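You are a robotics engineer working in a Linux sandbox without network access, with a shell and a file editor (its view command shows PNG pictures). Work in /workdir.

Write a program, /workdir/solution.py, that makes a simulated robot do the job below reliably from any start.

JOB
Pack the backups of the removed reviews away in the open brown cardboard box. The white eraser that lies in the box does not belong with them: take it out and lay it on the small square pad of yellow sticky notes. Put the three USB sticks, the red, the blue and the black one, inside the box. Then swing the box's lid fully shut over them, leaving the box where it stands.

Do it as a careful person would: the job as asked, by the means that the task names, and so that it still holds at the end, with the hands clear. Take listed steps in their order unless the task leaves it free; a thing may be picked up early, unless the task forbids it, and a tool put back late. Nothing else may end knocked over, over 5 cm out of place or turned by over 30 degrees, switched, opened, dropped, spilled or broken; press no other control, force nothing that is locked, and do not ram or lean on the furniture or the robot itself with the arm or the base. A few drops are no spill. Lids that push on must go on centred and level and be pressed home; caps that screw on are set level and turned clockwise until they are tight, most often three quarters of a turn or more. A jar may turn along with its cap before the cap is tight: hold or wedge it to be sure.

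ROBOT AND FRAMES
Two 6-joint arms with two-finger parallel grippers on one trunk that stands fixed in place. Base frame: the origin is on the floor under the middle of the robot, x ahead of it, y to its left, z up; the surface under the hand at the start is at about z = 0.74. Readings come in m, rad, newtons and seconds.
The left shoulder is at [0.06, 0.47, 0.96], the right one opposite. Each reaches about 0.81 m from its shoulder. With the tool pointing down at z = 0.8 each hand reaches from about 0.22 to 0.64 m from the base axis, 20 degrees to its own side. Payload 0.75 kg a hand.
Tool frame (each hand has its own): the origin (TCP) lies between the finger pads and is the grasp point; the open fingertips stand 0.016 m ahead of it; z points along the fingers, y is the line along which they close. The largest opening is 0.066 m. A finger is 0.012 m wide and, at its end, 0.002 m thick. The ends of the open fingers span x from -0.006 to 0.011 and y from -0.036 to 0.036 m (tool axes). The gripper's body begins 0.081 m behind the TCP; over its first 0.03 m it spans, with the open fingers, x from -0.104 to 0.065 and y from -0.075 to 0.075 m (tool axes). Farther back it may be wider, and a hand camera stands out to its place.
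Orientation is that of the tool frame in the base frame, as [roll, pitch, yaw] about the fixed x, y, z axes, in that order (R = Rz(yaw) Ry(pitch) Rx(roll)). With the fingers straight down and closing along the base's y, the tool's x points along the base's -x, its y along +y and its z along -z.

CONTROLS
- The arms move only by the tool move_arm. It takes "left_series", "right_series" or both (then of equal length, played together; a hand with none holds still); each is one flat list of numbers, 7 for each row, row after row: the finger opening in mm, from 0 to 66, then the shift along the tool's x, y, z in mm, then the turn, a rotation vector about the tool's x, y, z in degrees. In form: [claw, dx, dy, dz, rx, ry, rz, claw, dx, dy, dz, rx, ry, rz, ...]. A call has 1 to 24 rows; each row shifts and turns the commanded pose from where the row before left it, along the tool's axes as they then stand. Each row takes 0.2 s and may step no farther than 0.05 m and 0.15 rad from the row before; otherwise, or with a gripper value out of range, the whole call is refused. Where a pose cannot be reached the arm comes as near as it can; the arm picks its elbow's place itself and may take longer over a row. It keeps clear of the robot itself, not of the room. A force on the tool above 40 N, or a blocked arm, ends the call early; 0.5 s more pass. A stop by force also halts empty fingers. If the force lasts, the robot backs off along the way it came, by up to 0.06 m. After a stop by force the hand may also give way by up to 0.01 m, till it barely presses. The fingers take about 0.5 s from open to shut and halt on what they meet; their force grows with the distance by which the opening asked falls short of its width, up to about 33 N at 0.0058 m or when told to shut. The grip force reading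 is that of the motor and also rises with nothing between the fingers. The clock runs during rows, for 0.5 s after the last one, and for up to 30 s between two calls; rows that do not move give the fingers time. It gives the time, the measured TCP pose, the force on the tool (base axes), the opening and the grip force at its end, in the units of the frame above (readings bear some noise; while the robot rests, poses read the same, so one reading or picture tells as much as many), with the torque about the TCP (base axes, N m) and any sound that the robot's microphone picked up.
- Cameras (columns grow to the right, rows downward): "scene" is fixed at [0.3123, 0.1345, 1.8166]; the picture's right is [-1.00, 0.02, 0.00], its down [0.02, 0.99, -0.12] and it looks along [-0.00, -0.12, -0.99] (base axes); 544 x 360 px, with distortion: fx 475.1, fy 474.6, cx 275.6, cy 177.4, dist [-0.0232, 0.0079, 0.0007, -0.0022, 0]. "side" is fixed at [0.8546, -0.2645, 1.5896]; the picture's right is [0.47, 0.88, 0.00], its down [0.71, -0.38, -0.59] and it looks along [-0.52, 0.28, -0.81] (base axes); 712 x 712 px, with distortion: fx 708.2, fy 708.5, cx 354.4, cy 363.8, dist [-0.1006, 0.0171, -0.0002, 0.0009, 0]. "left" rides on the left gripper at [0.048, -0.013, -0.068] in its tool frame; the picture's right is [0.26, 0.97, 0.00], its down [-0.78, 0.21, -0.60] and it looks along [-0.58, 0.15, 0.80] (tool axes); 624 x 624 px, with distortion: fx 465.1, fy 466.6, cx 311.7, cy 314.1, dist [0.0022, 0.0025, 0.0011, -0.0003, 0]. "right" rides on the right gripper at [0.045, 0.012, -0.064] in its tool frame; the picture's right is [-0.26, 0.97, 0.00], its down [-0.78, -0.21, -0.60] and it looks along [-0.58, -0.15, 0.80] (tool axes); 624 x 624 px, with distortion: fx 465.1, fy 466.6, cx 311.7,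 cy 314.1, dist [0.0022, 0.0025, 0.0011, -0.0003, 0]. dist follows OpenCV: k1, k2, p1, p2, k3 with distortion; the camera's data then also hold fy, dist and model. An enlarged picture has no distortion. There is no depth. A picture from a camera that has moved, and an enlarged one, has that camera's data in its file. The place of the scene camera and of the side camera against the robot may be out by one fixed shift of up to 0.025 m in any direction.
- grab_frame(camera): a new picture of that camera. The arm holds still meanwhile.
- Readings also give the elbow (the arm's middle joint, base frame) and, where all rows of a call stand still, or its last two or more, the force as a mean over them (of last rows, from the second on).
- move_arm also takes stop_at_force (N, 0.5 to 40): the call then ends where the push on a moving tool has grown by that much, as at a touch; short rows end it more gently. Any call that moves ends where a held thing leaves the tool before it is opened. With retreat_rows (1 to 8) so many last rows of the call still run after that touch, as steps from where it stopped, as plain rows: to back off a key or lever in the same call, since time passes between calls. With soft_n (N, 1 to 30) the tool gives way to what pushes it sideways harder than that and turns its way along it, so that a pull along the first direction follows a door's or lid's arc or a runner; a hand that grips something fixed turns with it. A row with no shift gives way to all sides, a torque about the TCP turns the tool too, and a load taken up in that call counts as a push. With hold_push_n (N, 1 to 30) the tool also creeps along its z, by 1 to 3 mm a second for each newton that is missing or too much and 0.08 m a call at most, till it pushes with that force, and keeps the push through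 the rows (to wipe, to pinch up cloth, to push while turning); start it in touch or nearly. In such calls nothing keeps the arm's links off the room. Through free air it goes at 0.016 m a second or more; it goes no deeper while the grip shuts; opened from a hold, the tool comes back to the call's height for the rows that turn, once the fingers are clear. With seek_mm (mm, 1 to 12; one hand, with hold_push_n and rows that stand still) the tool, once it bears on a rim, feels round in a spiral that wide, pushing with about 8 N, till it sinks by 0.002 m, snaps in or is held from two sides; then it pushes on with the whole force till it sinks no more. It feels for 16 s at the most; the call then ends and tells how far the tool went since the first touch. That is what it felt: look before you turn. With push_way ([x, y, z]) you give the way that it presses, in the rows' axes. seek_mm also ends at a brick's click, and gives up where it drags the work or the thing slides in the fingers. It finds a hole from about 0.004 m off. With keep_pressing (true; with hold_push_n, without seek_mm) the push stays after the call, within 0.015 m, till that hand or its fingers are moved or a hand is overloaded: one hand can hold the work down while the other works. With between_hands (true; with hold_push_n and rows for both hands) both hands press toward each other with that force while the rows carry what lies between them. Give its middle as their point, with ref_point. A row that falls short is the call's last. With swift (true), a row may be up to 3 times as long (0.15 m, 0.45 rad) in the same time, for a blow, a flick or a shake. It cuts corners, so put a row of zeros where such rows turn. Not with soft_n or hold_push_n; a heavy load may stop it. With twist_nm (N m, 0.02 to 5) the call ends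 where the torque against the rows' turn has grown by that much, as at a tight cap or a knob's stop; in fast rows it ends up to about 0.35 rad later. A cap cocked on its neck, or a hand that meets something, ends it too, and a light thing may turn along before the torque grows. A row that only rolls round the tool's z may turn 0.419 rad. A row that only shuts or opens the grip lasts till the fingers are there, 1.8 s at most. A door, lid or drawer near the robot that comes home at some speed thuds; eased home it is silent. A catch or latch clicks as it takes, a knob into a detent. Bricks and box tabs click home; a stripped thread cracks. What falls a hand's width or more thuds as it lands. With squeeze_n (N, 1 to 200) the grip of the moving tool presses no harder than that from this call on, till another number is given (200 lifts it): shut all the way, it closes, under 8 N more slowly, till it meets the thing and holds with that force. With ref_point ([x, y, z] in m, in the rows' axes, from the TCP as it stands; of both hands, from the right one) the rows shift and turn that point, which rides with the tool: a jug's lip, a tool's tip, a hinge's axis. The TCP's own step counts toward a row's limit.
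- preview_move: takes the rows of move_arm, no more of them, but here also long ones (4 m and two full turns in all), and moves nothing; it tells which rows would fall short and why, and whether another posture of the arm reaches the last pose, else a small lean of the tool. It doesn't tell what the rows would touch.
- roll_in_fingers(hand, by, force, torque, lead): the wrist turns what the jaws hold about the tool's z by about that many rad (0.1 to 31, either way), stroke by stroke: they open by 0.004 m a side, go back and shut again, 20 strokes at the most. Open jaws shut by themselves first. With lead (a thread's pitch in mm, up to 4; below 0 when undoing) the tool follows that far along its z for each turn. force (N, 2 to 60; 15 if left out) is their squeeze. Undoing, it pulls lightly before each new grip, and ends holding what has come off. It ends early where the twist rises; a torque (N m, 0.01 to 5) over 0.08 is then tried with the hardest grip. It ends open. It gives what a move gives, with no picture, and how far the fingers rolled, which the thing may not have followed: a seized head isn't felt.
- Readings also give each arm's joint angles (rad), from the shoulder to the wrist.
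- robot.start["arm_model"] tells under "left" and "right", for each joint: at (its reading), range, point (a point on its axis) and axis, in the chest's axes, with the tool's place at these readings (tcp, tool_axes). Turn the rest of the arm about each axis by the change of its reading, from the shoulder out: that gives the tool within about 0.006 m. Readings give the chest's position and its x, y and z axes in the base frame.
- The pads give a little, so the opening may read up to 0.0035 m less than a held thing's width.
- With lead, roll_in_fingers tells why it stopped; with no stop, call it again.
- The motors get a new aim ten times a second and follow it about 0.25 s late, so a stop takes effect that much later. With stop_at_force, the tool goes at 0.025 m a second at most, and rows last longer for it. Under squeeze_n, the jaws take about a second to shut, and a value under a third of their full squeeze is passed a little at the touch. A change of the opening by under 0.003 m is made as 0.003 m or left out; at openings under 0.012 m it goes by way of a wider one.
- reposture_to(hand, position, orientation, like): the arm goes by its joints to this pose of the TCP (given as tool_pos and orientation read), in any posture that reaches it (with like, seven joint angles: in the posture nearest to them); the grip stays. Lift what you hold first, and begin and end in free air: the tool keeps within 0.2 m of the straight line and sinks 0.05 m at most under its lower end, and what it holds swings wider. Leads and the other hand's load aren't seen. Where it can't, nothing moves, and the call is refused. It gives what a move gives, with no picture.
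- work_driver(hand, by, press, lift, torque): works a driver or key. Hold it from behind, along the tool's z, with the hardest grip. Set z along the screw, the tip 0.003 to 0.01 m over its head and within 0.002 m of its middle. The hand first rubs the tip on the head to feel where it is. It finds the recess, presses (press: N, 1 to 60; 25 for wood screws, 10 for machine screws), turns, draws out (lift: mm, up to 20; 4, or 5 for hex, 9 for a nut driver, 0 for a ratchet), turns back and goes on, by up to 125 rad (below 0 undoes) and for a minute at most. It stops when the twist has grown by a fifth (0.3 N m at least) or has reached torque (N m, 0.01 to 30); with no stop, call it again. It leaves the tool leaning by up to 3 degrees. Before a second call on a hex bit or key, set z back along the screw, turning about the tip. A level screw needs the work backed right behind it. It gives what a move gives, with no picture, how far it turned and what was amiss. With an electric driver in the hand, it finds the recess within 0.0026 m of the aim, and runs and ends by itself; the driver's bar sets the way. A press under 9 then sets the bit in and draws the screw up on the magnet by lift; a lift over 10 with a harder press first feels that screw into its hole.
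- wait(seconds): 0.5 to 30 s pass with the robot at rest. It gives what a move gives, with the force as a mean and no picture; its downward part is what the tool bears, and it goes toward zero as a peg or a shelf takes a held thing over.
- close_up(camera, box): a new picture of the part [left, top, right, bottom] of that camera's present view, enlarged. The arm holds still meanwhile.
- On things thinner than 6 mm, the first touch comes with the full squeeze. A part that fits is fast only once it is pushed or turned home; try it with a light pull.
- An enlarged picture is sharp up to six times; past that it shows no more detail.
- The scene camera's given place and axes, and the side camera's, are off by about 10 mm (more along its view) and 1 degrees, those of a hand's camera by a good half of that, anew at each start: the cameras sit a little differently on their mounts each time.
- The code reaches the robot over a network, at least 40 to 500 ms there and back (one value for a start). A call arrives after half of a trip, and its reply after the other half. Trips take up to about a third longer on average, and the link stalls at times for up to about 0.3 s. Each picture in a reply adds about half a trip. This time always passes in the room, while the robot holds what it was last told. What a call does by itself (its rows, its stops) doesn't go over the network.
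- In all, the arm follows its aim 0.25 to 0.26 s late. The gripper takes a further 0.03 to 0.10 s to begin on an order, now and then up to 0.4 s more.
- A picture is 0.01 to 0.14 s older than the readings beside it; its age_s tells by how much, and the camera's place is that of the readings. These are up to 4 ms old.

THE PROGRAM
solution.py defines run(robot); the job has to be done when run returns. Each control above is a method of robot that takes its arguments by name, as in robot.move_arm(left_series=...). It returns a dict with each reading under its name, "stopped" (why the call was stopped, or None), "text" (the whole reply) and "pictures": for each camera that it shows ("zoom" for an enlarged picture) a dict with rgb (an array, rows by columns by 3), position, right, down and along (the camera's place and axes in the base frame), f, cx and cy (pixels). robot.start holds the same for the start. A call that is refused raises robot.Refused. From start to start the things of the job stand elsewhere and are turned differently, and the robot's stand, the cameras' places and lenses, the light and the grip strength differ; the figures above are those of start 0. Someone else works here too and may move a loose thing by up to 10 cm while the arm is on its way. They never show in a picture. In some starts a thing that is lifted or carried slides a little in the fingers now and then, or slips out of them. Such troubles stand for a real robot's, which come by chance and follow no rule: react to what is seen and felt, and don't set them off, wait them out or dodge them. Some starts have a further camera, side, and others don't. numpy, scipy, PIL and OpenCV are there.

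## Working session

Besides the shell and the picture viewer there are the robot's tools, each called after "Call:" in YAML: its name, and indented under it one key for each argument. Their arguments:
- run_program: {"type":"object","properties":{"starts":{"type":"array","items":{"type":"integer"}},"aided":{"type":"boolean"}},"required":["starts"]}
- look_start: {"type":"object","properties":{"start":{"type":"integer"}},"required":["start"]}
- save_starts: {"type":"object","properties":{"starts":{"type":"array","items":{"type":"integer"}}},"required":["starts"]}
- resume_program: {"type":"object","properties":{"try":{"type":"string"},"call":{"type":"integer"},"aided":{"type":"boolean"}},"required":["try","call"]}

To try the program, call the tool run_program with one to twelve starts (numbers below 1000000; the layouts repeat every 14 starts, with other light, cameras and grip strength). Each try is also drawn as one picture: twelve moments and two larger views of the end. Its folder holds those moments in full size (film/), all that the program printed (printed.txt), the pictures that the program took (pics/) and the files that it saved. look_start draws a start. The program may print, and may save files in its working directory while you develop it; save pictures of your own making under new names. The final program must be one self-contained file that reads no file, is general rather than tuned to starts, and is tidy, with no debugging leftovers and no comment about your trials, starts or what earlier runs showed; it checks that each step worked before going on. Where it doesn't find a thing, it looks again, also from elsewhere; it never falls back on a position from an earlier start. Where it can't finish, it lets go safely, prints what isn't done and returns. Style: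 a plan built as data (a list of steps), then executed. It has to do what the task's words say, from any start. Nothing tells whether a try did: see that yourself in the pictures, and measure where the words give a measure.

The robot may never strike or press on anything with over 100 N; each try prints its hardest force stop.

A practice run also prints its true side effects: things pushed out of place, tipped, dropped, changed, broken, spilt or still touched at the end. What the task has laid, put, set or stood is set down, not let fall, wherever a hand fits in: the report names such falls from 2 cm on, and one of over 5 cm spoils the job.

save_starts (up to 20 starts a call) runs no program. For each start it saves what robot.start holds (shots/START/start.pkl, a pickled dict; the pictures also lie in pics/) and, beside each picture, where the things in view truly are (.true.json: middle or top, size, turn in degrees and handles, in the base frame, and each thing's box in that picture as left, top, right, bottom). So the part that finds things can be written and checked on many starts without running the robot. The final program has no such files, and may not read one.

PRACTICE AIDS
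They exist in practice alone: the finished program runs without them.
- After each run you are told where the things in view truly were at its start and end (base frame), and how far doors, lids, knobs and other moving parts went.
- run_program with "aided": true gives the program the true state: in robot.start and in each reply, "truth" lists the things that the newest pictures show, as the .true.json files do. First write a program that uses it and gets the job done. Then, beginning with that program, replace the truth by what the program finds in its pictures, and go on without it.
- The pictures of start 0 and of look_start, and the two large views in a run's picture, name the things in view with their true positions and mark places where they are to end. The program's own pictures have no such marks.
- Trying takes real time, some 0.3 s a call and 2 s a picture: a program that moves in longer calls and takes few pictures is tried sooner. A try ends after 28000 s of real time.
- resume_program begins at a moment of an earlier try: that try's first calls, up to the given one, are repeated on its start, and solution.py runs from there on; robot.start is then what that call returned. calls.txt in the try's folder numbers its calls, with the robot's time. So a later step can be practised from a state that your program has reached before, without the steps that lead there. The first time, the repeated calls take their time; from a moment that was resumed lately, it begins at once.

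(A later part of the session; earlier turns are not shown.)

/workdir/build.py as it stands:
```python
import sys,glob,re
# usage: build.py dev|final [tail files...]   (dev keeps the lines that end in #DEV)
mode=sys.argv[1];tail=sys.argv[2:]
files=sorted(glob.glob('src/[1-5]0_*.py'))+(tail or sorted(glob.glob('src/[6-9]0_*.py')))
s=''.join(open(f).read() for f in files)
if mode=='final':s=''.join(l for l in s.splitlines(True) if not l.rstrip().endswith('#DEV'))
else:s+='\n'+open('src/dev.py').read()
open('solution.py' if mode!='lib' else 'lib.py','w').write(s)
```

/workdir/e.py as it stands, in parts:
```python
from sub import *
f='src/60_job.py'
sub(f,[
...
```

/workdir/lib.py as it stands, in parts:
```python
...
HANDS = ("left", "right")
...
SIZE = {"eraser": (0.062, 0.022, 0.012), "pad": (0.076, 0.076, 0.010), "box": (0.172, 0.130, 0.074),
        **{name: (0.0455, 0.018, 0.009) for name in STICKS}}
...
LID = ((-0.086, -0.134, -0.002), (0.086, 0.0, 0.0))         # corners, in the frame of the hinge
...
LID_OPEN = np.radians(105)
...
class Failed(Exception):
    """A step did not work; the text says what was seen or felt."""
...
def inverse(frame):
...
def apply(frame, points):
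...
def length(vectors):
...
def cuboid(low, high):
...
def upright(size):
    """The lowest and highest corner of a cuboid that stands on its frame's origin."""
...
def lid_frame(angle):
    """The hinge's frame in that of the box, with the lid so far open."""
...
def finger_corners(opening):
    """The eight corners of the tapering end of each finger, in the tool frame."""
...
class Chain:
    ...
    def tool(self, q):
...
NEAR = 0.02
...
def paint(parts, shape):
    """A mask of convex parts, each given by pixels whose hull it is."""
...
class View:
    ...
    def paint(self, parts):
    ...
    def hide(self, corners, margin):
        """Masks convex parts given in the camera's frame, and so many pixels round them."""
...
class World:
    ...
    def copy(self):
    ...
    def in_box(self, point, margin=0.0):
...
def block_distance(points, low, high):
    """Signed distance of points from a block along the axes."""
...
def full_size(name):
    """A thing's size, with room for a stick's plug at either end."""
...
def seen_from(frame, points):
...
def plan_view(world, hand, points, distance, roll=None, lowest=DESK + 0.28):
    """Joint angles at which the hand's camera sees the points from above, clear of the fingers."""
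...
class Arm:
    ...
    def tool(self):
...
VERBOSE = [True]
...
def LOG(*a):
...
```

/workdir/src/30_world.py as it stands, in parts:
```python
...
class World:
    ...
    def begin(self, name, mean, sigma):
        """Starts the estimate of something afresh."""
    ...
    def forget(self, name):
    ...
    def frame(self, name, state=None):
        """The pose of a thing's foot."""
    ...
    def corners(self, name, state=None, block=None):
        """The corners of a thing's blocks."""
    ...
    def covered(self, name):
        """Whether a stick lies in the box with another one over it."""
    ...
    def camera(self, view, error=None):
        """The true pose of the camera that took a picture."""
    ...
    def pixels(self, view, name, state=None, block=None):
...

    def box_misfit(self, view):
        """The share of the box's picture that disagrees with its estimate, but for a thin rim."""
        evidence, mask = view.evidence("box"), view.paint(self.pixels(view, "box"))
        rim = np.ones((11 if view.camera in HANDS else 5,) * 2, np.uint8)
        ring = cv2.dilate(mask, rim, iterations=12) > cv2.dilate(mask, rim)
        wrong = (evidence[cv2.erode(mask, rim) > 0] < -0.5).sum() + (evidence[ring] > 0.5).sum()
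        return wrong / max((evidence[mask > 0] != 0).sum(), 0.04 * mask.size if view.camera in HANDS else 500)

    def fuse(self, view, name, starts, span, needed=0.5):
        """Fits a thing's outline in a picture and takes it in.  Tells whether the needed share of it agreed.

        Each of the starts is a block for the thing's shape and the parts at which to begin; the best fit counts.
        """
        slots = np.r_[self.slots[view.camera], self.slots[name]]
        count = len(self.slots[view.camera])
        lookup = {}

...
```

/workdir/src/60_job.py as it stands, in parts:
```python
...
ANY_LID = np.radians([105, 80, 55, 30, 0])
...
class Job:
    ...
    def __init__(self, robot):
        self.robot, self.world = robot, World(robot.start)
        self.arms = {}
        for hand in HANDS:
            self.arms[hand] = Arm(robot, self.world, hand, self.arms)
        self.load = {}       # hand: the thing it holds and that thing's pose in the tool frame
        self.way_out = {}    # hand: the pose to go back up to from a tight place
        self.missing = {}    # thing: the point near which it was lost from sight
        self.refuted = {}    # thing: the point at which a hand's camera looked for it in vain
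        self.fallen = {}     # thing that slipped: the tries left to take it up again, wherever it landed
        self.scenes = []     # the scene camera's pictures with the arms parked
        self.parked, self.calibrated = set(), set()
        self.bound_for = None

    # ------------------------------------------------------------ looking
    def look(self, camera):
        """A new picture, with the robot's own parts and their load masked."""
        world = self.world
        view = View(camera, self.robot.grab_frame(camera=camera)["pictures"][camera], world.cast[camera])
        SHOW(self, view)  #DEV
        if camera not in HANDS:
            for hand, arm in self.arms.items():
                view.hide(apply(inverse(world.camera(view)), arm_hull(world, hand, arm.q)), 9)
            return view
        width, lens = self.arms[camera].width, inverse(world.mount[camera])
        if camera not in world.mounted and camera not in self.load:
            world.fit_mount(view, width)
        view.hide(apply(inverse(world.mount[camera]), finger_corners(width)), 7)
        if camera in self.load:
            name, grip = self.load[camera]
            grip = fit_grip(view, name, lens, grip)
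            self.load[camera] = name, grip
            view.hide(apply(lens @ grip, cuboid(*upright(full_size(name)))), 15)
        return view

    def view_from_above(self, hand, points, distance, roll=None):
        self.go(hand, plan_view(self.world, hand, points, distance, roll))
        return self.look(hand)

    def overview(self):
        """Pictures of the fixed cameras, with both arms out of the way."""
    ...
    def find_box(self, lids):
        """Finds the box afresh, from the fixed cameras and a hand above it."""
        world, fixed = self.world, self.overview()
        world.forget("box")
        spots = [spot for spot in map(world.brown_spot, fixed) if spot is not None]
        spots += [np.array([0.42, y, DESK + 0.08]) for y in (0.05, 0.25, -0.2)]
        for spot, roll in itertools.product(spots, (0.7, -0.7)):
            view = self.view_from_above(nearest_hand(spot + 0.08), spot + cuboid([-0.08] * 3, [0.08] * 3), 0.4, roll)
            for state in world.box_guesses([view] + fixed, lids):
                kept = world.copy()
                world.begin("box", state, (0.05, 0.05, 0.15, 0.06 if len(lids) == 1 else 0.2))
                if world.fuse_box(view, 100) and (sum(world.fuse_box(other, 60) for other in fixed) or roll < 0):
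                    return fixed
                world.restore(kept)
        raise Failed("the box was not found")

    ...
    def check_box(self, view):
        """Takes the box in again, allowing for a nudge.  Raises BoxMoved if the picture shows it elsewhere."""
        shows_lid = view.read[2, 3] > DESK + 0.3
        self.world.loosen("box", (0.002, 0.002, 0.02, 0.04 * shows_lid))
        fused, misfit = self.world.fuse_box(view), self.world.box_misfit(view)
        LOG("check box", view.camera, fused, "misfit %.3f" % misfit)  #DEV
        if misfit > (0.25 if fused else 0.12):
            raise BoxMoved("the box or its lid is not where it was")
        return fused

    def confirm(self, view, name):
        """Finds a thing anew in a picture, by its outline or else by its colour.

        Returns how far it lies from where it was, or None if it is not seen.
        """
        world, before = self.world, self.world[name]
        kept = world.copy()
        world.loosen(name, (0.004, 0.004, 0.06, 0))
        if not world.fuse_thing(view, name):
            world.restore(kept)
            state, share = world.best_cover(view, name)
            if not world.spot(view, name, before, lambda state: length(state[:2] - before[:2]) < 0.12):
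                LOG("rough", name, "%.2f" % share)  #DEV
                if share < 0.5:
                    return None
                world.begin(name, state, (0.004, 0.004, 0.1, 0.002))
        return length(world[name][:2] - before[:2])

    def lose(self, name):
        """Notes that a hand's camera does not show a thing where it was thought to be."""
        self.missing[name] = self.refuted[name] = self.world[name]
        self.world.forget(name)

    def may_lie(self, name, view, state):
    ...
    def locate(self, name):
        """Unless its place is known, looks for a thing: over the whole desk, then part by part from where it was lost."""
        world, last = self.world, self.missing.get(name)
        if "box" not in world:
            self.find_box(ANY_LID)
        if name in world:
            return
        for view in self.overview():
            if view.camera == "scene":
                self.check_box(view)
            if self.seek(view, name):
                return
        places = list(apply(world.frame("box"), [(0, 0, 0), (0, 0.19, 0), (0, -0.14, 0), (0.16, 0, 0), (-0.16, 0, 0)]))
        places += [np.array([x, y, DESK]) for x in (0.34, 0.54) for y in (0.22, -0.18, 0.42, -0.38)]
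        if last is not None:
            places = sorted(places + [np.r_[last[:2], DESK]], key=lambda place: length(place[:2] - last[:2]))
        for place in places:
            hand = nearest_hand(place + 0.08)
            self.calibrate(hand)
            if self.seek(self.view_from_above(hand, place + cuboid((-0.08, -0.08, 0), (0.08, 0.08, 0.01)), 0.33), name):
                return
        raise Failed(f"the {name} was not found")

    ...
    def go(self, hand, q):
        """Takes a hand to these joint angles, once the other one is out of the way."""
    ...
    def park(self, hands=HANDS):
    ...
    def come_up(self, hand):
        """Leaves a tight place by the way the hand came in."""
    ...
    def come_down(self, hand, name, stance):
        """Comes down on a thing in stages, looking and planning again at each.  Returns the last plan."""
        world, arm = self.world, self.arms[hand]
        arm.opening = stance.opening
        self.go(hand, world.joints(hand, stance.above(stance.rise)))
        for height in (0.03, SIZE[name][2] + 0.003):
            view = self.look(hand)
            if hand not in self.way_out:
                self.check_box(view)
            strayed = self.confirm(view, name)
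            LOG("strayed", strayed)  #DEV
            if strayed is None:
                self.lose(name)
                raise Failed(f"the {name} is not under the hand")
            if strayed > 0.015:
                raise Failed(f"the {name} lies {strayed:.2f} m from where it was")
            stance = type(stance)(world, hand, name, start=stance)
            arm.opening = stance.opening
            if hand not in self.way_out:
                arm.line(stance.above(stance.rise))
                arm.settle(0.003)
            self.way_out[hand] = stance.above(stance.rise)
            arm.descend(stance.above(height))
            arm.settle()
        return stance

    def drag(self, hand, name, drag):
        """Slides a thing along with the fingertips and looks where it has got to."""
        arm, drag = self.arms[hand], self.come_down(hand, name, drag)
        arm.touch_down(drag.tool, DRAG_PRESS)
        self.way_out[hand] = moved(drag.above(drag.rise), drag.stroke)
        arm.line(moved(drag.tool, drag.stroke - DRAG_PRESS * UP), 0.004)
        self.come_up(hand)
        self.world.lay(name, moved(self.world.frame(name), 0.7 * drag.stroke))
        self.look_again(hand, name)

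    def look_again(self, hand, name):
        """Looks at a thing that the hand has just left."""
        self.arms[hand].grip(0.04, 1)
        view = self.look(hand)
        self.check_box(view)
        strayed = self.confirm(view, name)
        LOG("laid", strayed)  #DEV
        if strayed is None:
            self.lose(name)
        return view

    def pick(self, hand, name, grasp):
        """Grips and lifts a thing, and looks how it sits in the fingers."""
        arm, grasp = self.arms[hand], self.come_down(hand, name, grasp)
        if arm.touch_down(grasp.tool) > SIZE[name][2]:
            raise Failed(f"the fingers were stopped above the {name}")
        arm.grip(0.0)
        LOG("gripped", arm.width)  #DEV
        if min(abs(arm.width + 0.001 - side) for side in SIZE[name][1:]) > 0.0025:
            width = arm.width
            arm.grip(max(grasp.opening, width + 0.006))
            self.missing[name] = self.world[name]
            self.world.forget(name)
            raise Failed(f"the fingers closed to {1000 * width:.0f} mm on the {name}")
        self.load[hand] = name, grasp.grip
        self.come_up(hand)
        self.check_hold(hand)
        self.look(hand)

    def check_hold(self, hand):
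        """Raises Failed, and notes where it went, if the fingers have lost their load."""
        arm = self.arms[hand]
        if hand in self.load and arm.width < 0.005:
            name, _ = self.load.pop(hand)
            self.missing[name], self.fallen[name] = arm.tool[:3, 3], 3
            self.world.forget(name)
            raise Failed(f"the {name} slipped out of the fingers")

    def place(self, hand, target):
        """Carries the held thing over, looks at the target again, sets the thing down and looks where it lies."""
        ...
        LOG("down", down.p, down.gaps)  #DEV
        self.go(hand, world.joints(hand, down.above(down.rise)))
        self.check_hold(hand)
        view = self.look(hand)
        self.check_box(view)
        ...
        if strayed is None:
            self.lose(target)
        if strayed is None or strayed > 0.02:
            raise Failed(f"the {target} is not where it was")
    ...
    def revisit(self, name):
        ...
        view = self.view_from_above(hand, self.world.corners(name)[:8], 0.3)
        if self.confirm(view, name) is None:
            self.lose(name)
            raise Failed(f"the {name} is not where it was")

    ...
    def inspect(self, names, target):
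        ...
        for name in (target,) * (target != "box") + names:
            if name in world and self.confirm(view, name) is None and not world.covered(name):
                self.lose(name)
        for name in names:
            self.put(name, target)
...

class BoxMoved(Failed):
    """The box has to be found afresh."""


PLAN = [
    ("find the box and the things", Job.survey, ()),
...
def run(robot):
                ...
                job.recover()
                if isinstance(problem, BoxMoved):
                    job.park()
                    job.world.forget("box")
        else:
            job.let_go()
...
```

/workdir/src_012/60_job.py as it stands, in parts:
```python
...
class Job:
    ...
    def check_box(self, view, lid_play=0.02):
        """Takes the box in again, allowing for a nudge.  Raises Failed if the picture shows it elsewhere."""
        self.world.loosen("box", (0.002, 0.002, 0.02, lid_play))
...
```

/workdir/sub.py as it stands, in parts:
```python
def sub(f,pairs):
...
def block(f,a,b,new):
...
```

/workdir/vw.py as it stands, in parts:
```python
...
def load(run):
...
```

View /workdir/v/a.png

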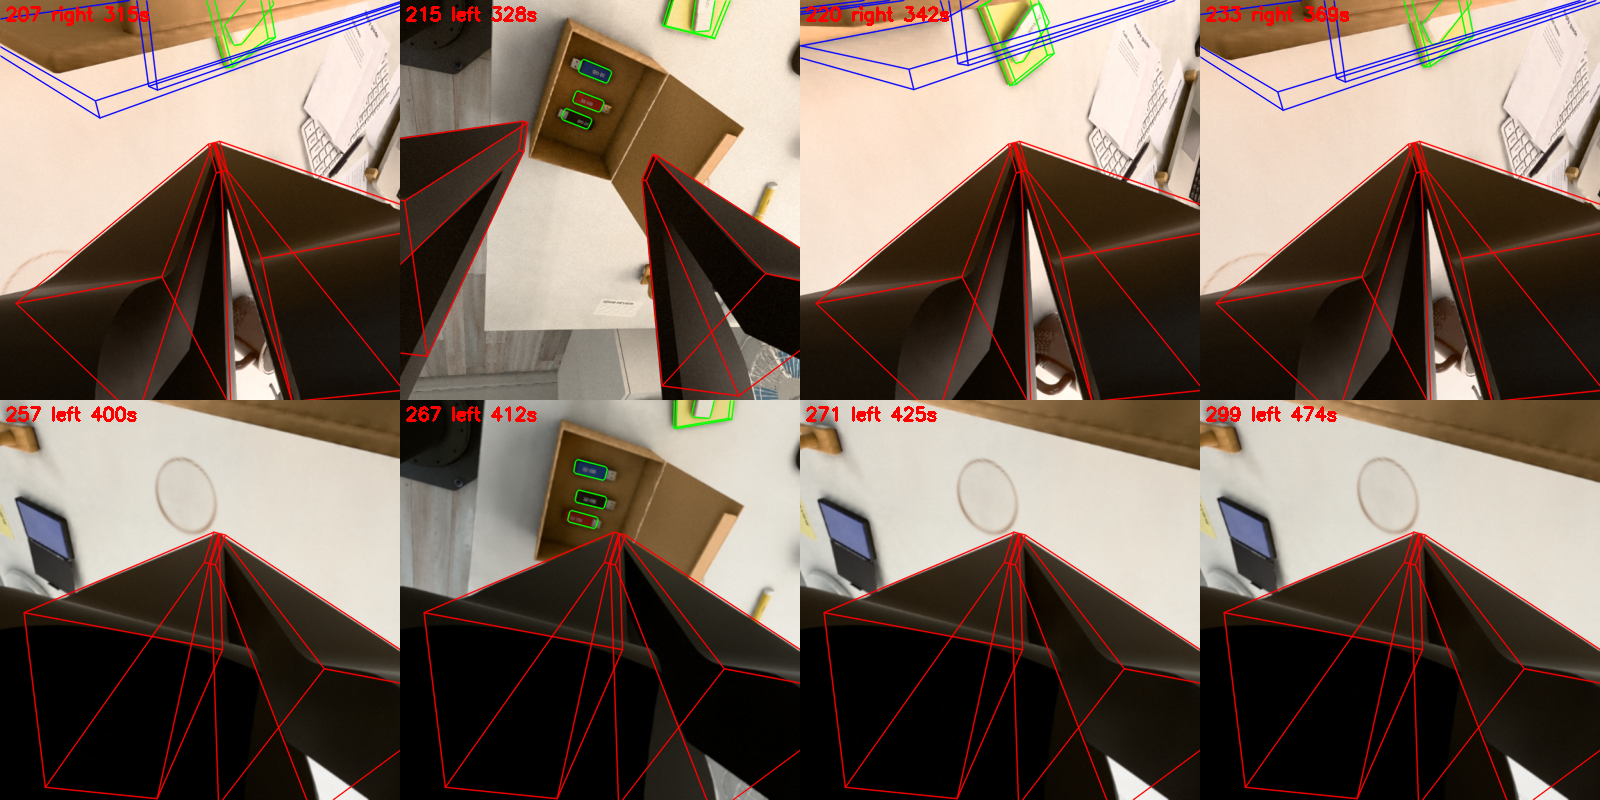

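```bash
cd /workdir && cat sub.py && python3 - <<'E'
from sub import *
block('src/30_world.py','    def box_misfit(','    def fuse(self','''    def box_misfit(self, view):
        """The share of the box's picture that disagrees with its estimate by more than a few millimetres."""
        evidence, mask = view.evidence("box"), view.paint(self.pixels(view, "box"))
        lens = apply(inverse(self.frame("box")), self.camera(view)[None, :3, 3])
        nearest = min(block_distance(lens, *upright(SIZE["box"])), block_distance(seen_from(lid_frame(self["box"][3]), lens), *LID))
        rim, ring = view.lens[0, 0] * 0.004 / max(nearest[0], NEAR), 60 if view.camera in HANDS else 24
        within, beyond = (cv2.distanceTransform(side, cv2.DIST_L2, 3) - rim for side in (mask, 1 - mask))
        wrong = (evidence[within > 0] < -0.5).sum() + (evidence[(beyond > 0) & (beyond < ring)] > 0.5).sum()
        return wrong / max((evidence[mask > 0] != 0).sum(), 0.04 * mask.size if view.camera in HANDS else 500)

''')
sub('src/60_job.py',[
('''        self.go(hand, plan_view(self.world, hand, points, distance, roll))
''','''        if hand not in self.load:
            self.arms[hand].opening = 0.066
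        self.go(hand, plan_view(self.world, hand, points, distance, roll))
'''),
('''            self.come_up(hand)
            arm.opening = 0.066
''','''            self.come_up(hand)
'''),
('''        if misfit > (0.25 if fused else 0.12):
            raise BoxMoved("the box or its lid is not where it was")
        return fused
''','''        if misfit > (0.25 if fused else 0.12) and self.refute("box"):
            raise BoxMoved("the box or its lid is not where it was")
'''),
('''        Returns how far it lies from where it was, or None if it is not seen.
''','''        Returns how far it lies from where it was; if it is gone, forgets it and returns None.
'''),
('''                if share < 0.5:
                    return None
                world.begin(name, state, (0.004, 0.004, 0.1, 0.002))
''','''                if share > 0.5:
                    world.begin(name, state, (0.004, 0.004, 0.1, 0.002))
                elif not world.covered(name) and self.refute(name):
                    self.lose(name)
                    return None
'''),
('''    def lose(self, name):
        """Notes that a hand's camera does not show a thing where it was thought to be."""
        self.missing[name] = self.refuted[name] = self.world[name]
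        self.world.forget(name)
''','''    def refute(self, name):
        """Notes that a picture does not show a thing in its place.  False if that was so before and it was there after all."""
        before, self.refuted[name] = self.refuted.get(name), self.world.corners(name).mean(0)
        return before is None or length(self.refuted[name] - before) > 0.012

    def lose(self, name, near=None):
        self.missing[name] = self.world[name] if near is None else near
        self.world.forget(name)
'''),
('''            if strayed is None:
                self.lose(name)
                raise Failed(f"the {name} is not under the hand")
''','''            if strayed is None:
                raise Failed(f"the {name} is not under the hand")
'''),
('''        LOG("laid", strayed)  #DEV
        if strayed is None:
            self.lose(name)
''','''        LOG("laid", strayed)  #DEV
'''),
('''            self.missing[name] = self.world[name]
            self.world.forget(name)
            raise Failed(f"the fingers closed''','''            self.lose(name)
            raise Failed(f"the fingers closed'''),
('''            self.missing[name], self.fallen[name] = arm.tool[:3, 3], 3
            self.world.forget(name)
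''','''            self.fallen[name] = 3
            self.lose(name, arm.tool[:3, 3])
'''),
('''        if strayed is None:
            self.lose(target)
        if strayed is None or strayed > 0.02:''','''        if strayed is None or strayed > 0.02:'''),
('''        if self.confirm(view, name) is None:
            self.lose(name)
            raise Failed''','''        if self.confirm(view, name) is None:
            raise Failed'''),
('''            if name in world and self.confirm(view, name) is None and not world.covered(name):
                self.lose(name)
''','''            if name in world:
                self.confirm(view, name)
'''),
('''the point at which a hand's camera looked for it in vain''','''the point at which a camera looked for it in vain'''),
])
E
grep -n "covered\|self.confirm\|lies_on" src/60_job.py
```

```text
def sub(f,pairs):
    s=open(f).read()
    for a,b in pairs:
        assert s.count(a)==1,(f,a,s.count(a))
        s=s.replace(a,b)
    open(f,'w').write(s)
def block(f,a,b,new):
    s=open(f).read();i=s.index(a);j=s.index(b,i+1) if b else len(s)
    open(f,'w').write(s[:i]+new+s[j:])
117:                elif not world.covered(name) and self.refute(name):
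166:    def lies_on(self, name, target):
206:            strayed = self.confirm(view, name)
237:        strayed = self.confirm(view, name)
276:        strayed = self.confirm(view, target) if target == "pad" else 0
296:            self.confirm(view, target)
333:        if self.confirm(view, name) is None:
361:                if self.lies_on(name, target):
381:                self.confirm(view, name)
```

```bash
cd /workdir && python3 - <<'E'
from sub import *
sub('src/60_job.py',[
('''        world, fixed = self.world, self.overview()
        world.forget("box")
''','''        world, fixed = self.world, self.overview()
'''),
('''                    return fixed
''','''                    self.box_found = True
                    return fixed
'''),
('''            world.forget("box")
            raise Failed(f"the {hand} hand's''','''            self.box_found = False
            raise Failed(f"the {hand} hand's'''),
('''Raises BoxMoved if the picture''','''Raises Failed if the picture'''),
('''            raise BoxMoved("the box or''','''            self.box_found = False
            raise Failed("the box or'''),
('''        if "box" not in world:
            self.find_box(ANY_LID)''','''        if not self.box_found:
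            self.find_box(ANY_LID)'''),
('''        self.bound_for = None
''','''        self.box_found, self.bound_for = False, None
'''),
('''class BoxMoved(Failed):
    """The box has to be found afresh."""


''',''),
('''                if isinstance(problem, BoxMoved):
                    job.park()
                    job.world.forget("box")
''',''),
('''        world = self.world
        hand, grasp, self.bound_for = plan_route''','''        world = self.world
        if world["box"][3] < 0.8 * LID_OPEN and (target == "box" or world.in_box(world[name])):
            self.box_found = False
            raise Failed("the lid is not open")
        hand, grasp, self.bound_for = plan_route'''),
])
E
python3 build.py dev && python3 -c "import solution" && python3 build.py lib /dev/null && cat > t11.py <<'E'
# misfit stats over runs, with and without a shifted box
from vw import *
VERBOSE[0]=False
for run in sys.argv[1:]:
    D=load(run);a=[];b=[]
    for i,(v,W,arms,ld,t) in D.items():
        if 'box' not in W or v.camera=='side':continue
        if v.camera in HANDS:
            v.hide(apply(inverse(W.mount[v.camera]),finger_corners(arms[v.camera][1])),7)
            if v.camera in ld:v.hide(apply(inverse(W.mount[v.camera])@ld[v.camera][1],cuboid(*upright(full_size(ld[v.camera][0])))),15)
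        m=W.box_misfit(v);W2=W.copy();W2.mean[W2.slots['box'][:2]]+=(0.02,0.02)
        a.append((round(m,2),i));b.append(round(W2.box_misfit(v),2))
    print(run,sorted(a)[-6:],np.percentile(b,[10,25,50,75]))
E
python3 t11.py runs/015_start67 runs/015_start64 runs/015_start76
```

```text
runs/015_start67 [(np.float64(0.11), 310), (np.float64(0.12), 184), (np.float64(0.14), 258), (np.float64(0.15), 220), (np.float64(0.16), 284), (np.float64(0.18), 245)] [0.     0.165  0.29   0.4125]
runs/015_start64 [(np.float64(0.07), 250), (np.float64(0.08), 239), (np.float64(0.09), 33), (np.float64(0.13), 99), (np.float64(0.14), 311), (np.float64(0.18), 309)] [0.    0.    0.17  0.345]
runs/015_start76 [(np.float64(0.12), 46), (np.float64(0.12), 75), (np.float64(0.12), 245), (np.float64(0.13), 41), (np.float64(0.13), 247), (np.float64(0.34), 142)] [0.     0.01   0.135  0.3275]
```

```bash
cd /workdir && sed -i 's/view.lens\[0, 0\] \* 0.004 \/ max(nearest/view.lens[0, 0] * 0.007 \/ max(nearest/' src/30_world.py && python3 build.py dev && python3 build.py lib /dev/null && sed -i 's/a.append((round(m,2),i))/a.append((round(float(m),2),i))/' t11.py && python3 t11.py runs/015_start67 runs/015_start64 runs/015_start76
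```

```text
runs/015_start67 [(0.03, 10), (0.03, 100), (0.04, 197), (0.06, 25), (0.09, 31), (0.12, 184)] [0.    0.07  0.215 0.3  ]
runs/015_start64 [(0.07, 250), (0.08, 99), (0.08, 239), (0.09, 33), (0.14, 309), (0.14, 311)] [0.   0.   0.13 0.29]
runs/015_start76 [(0.1, 46), (0.11, 75), (0.12, 245), (0.13, 247), (0.14, 41), (0.22, 142)] [0.     0.0275 0.12   0.2825]
```

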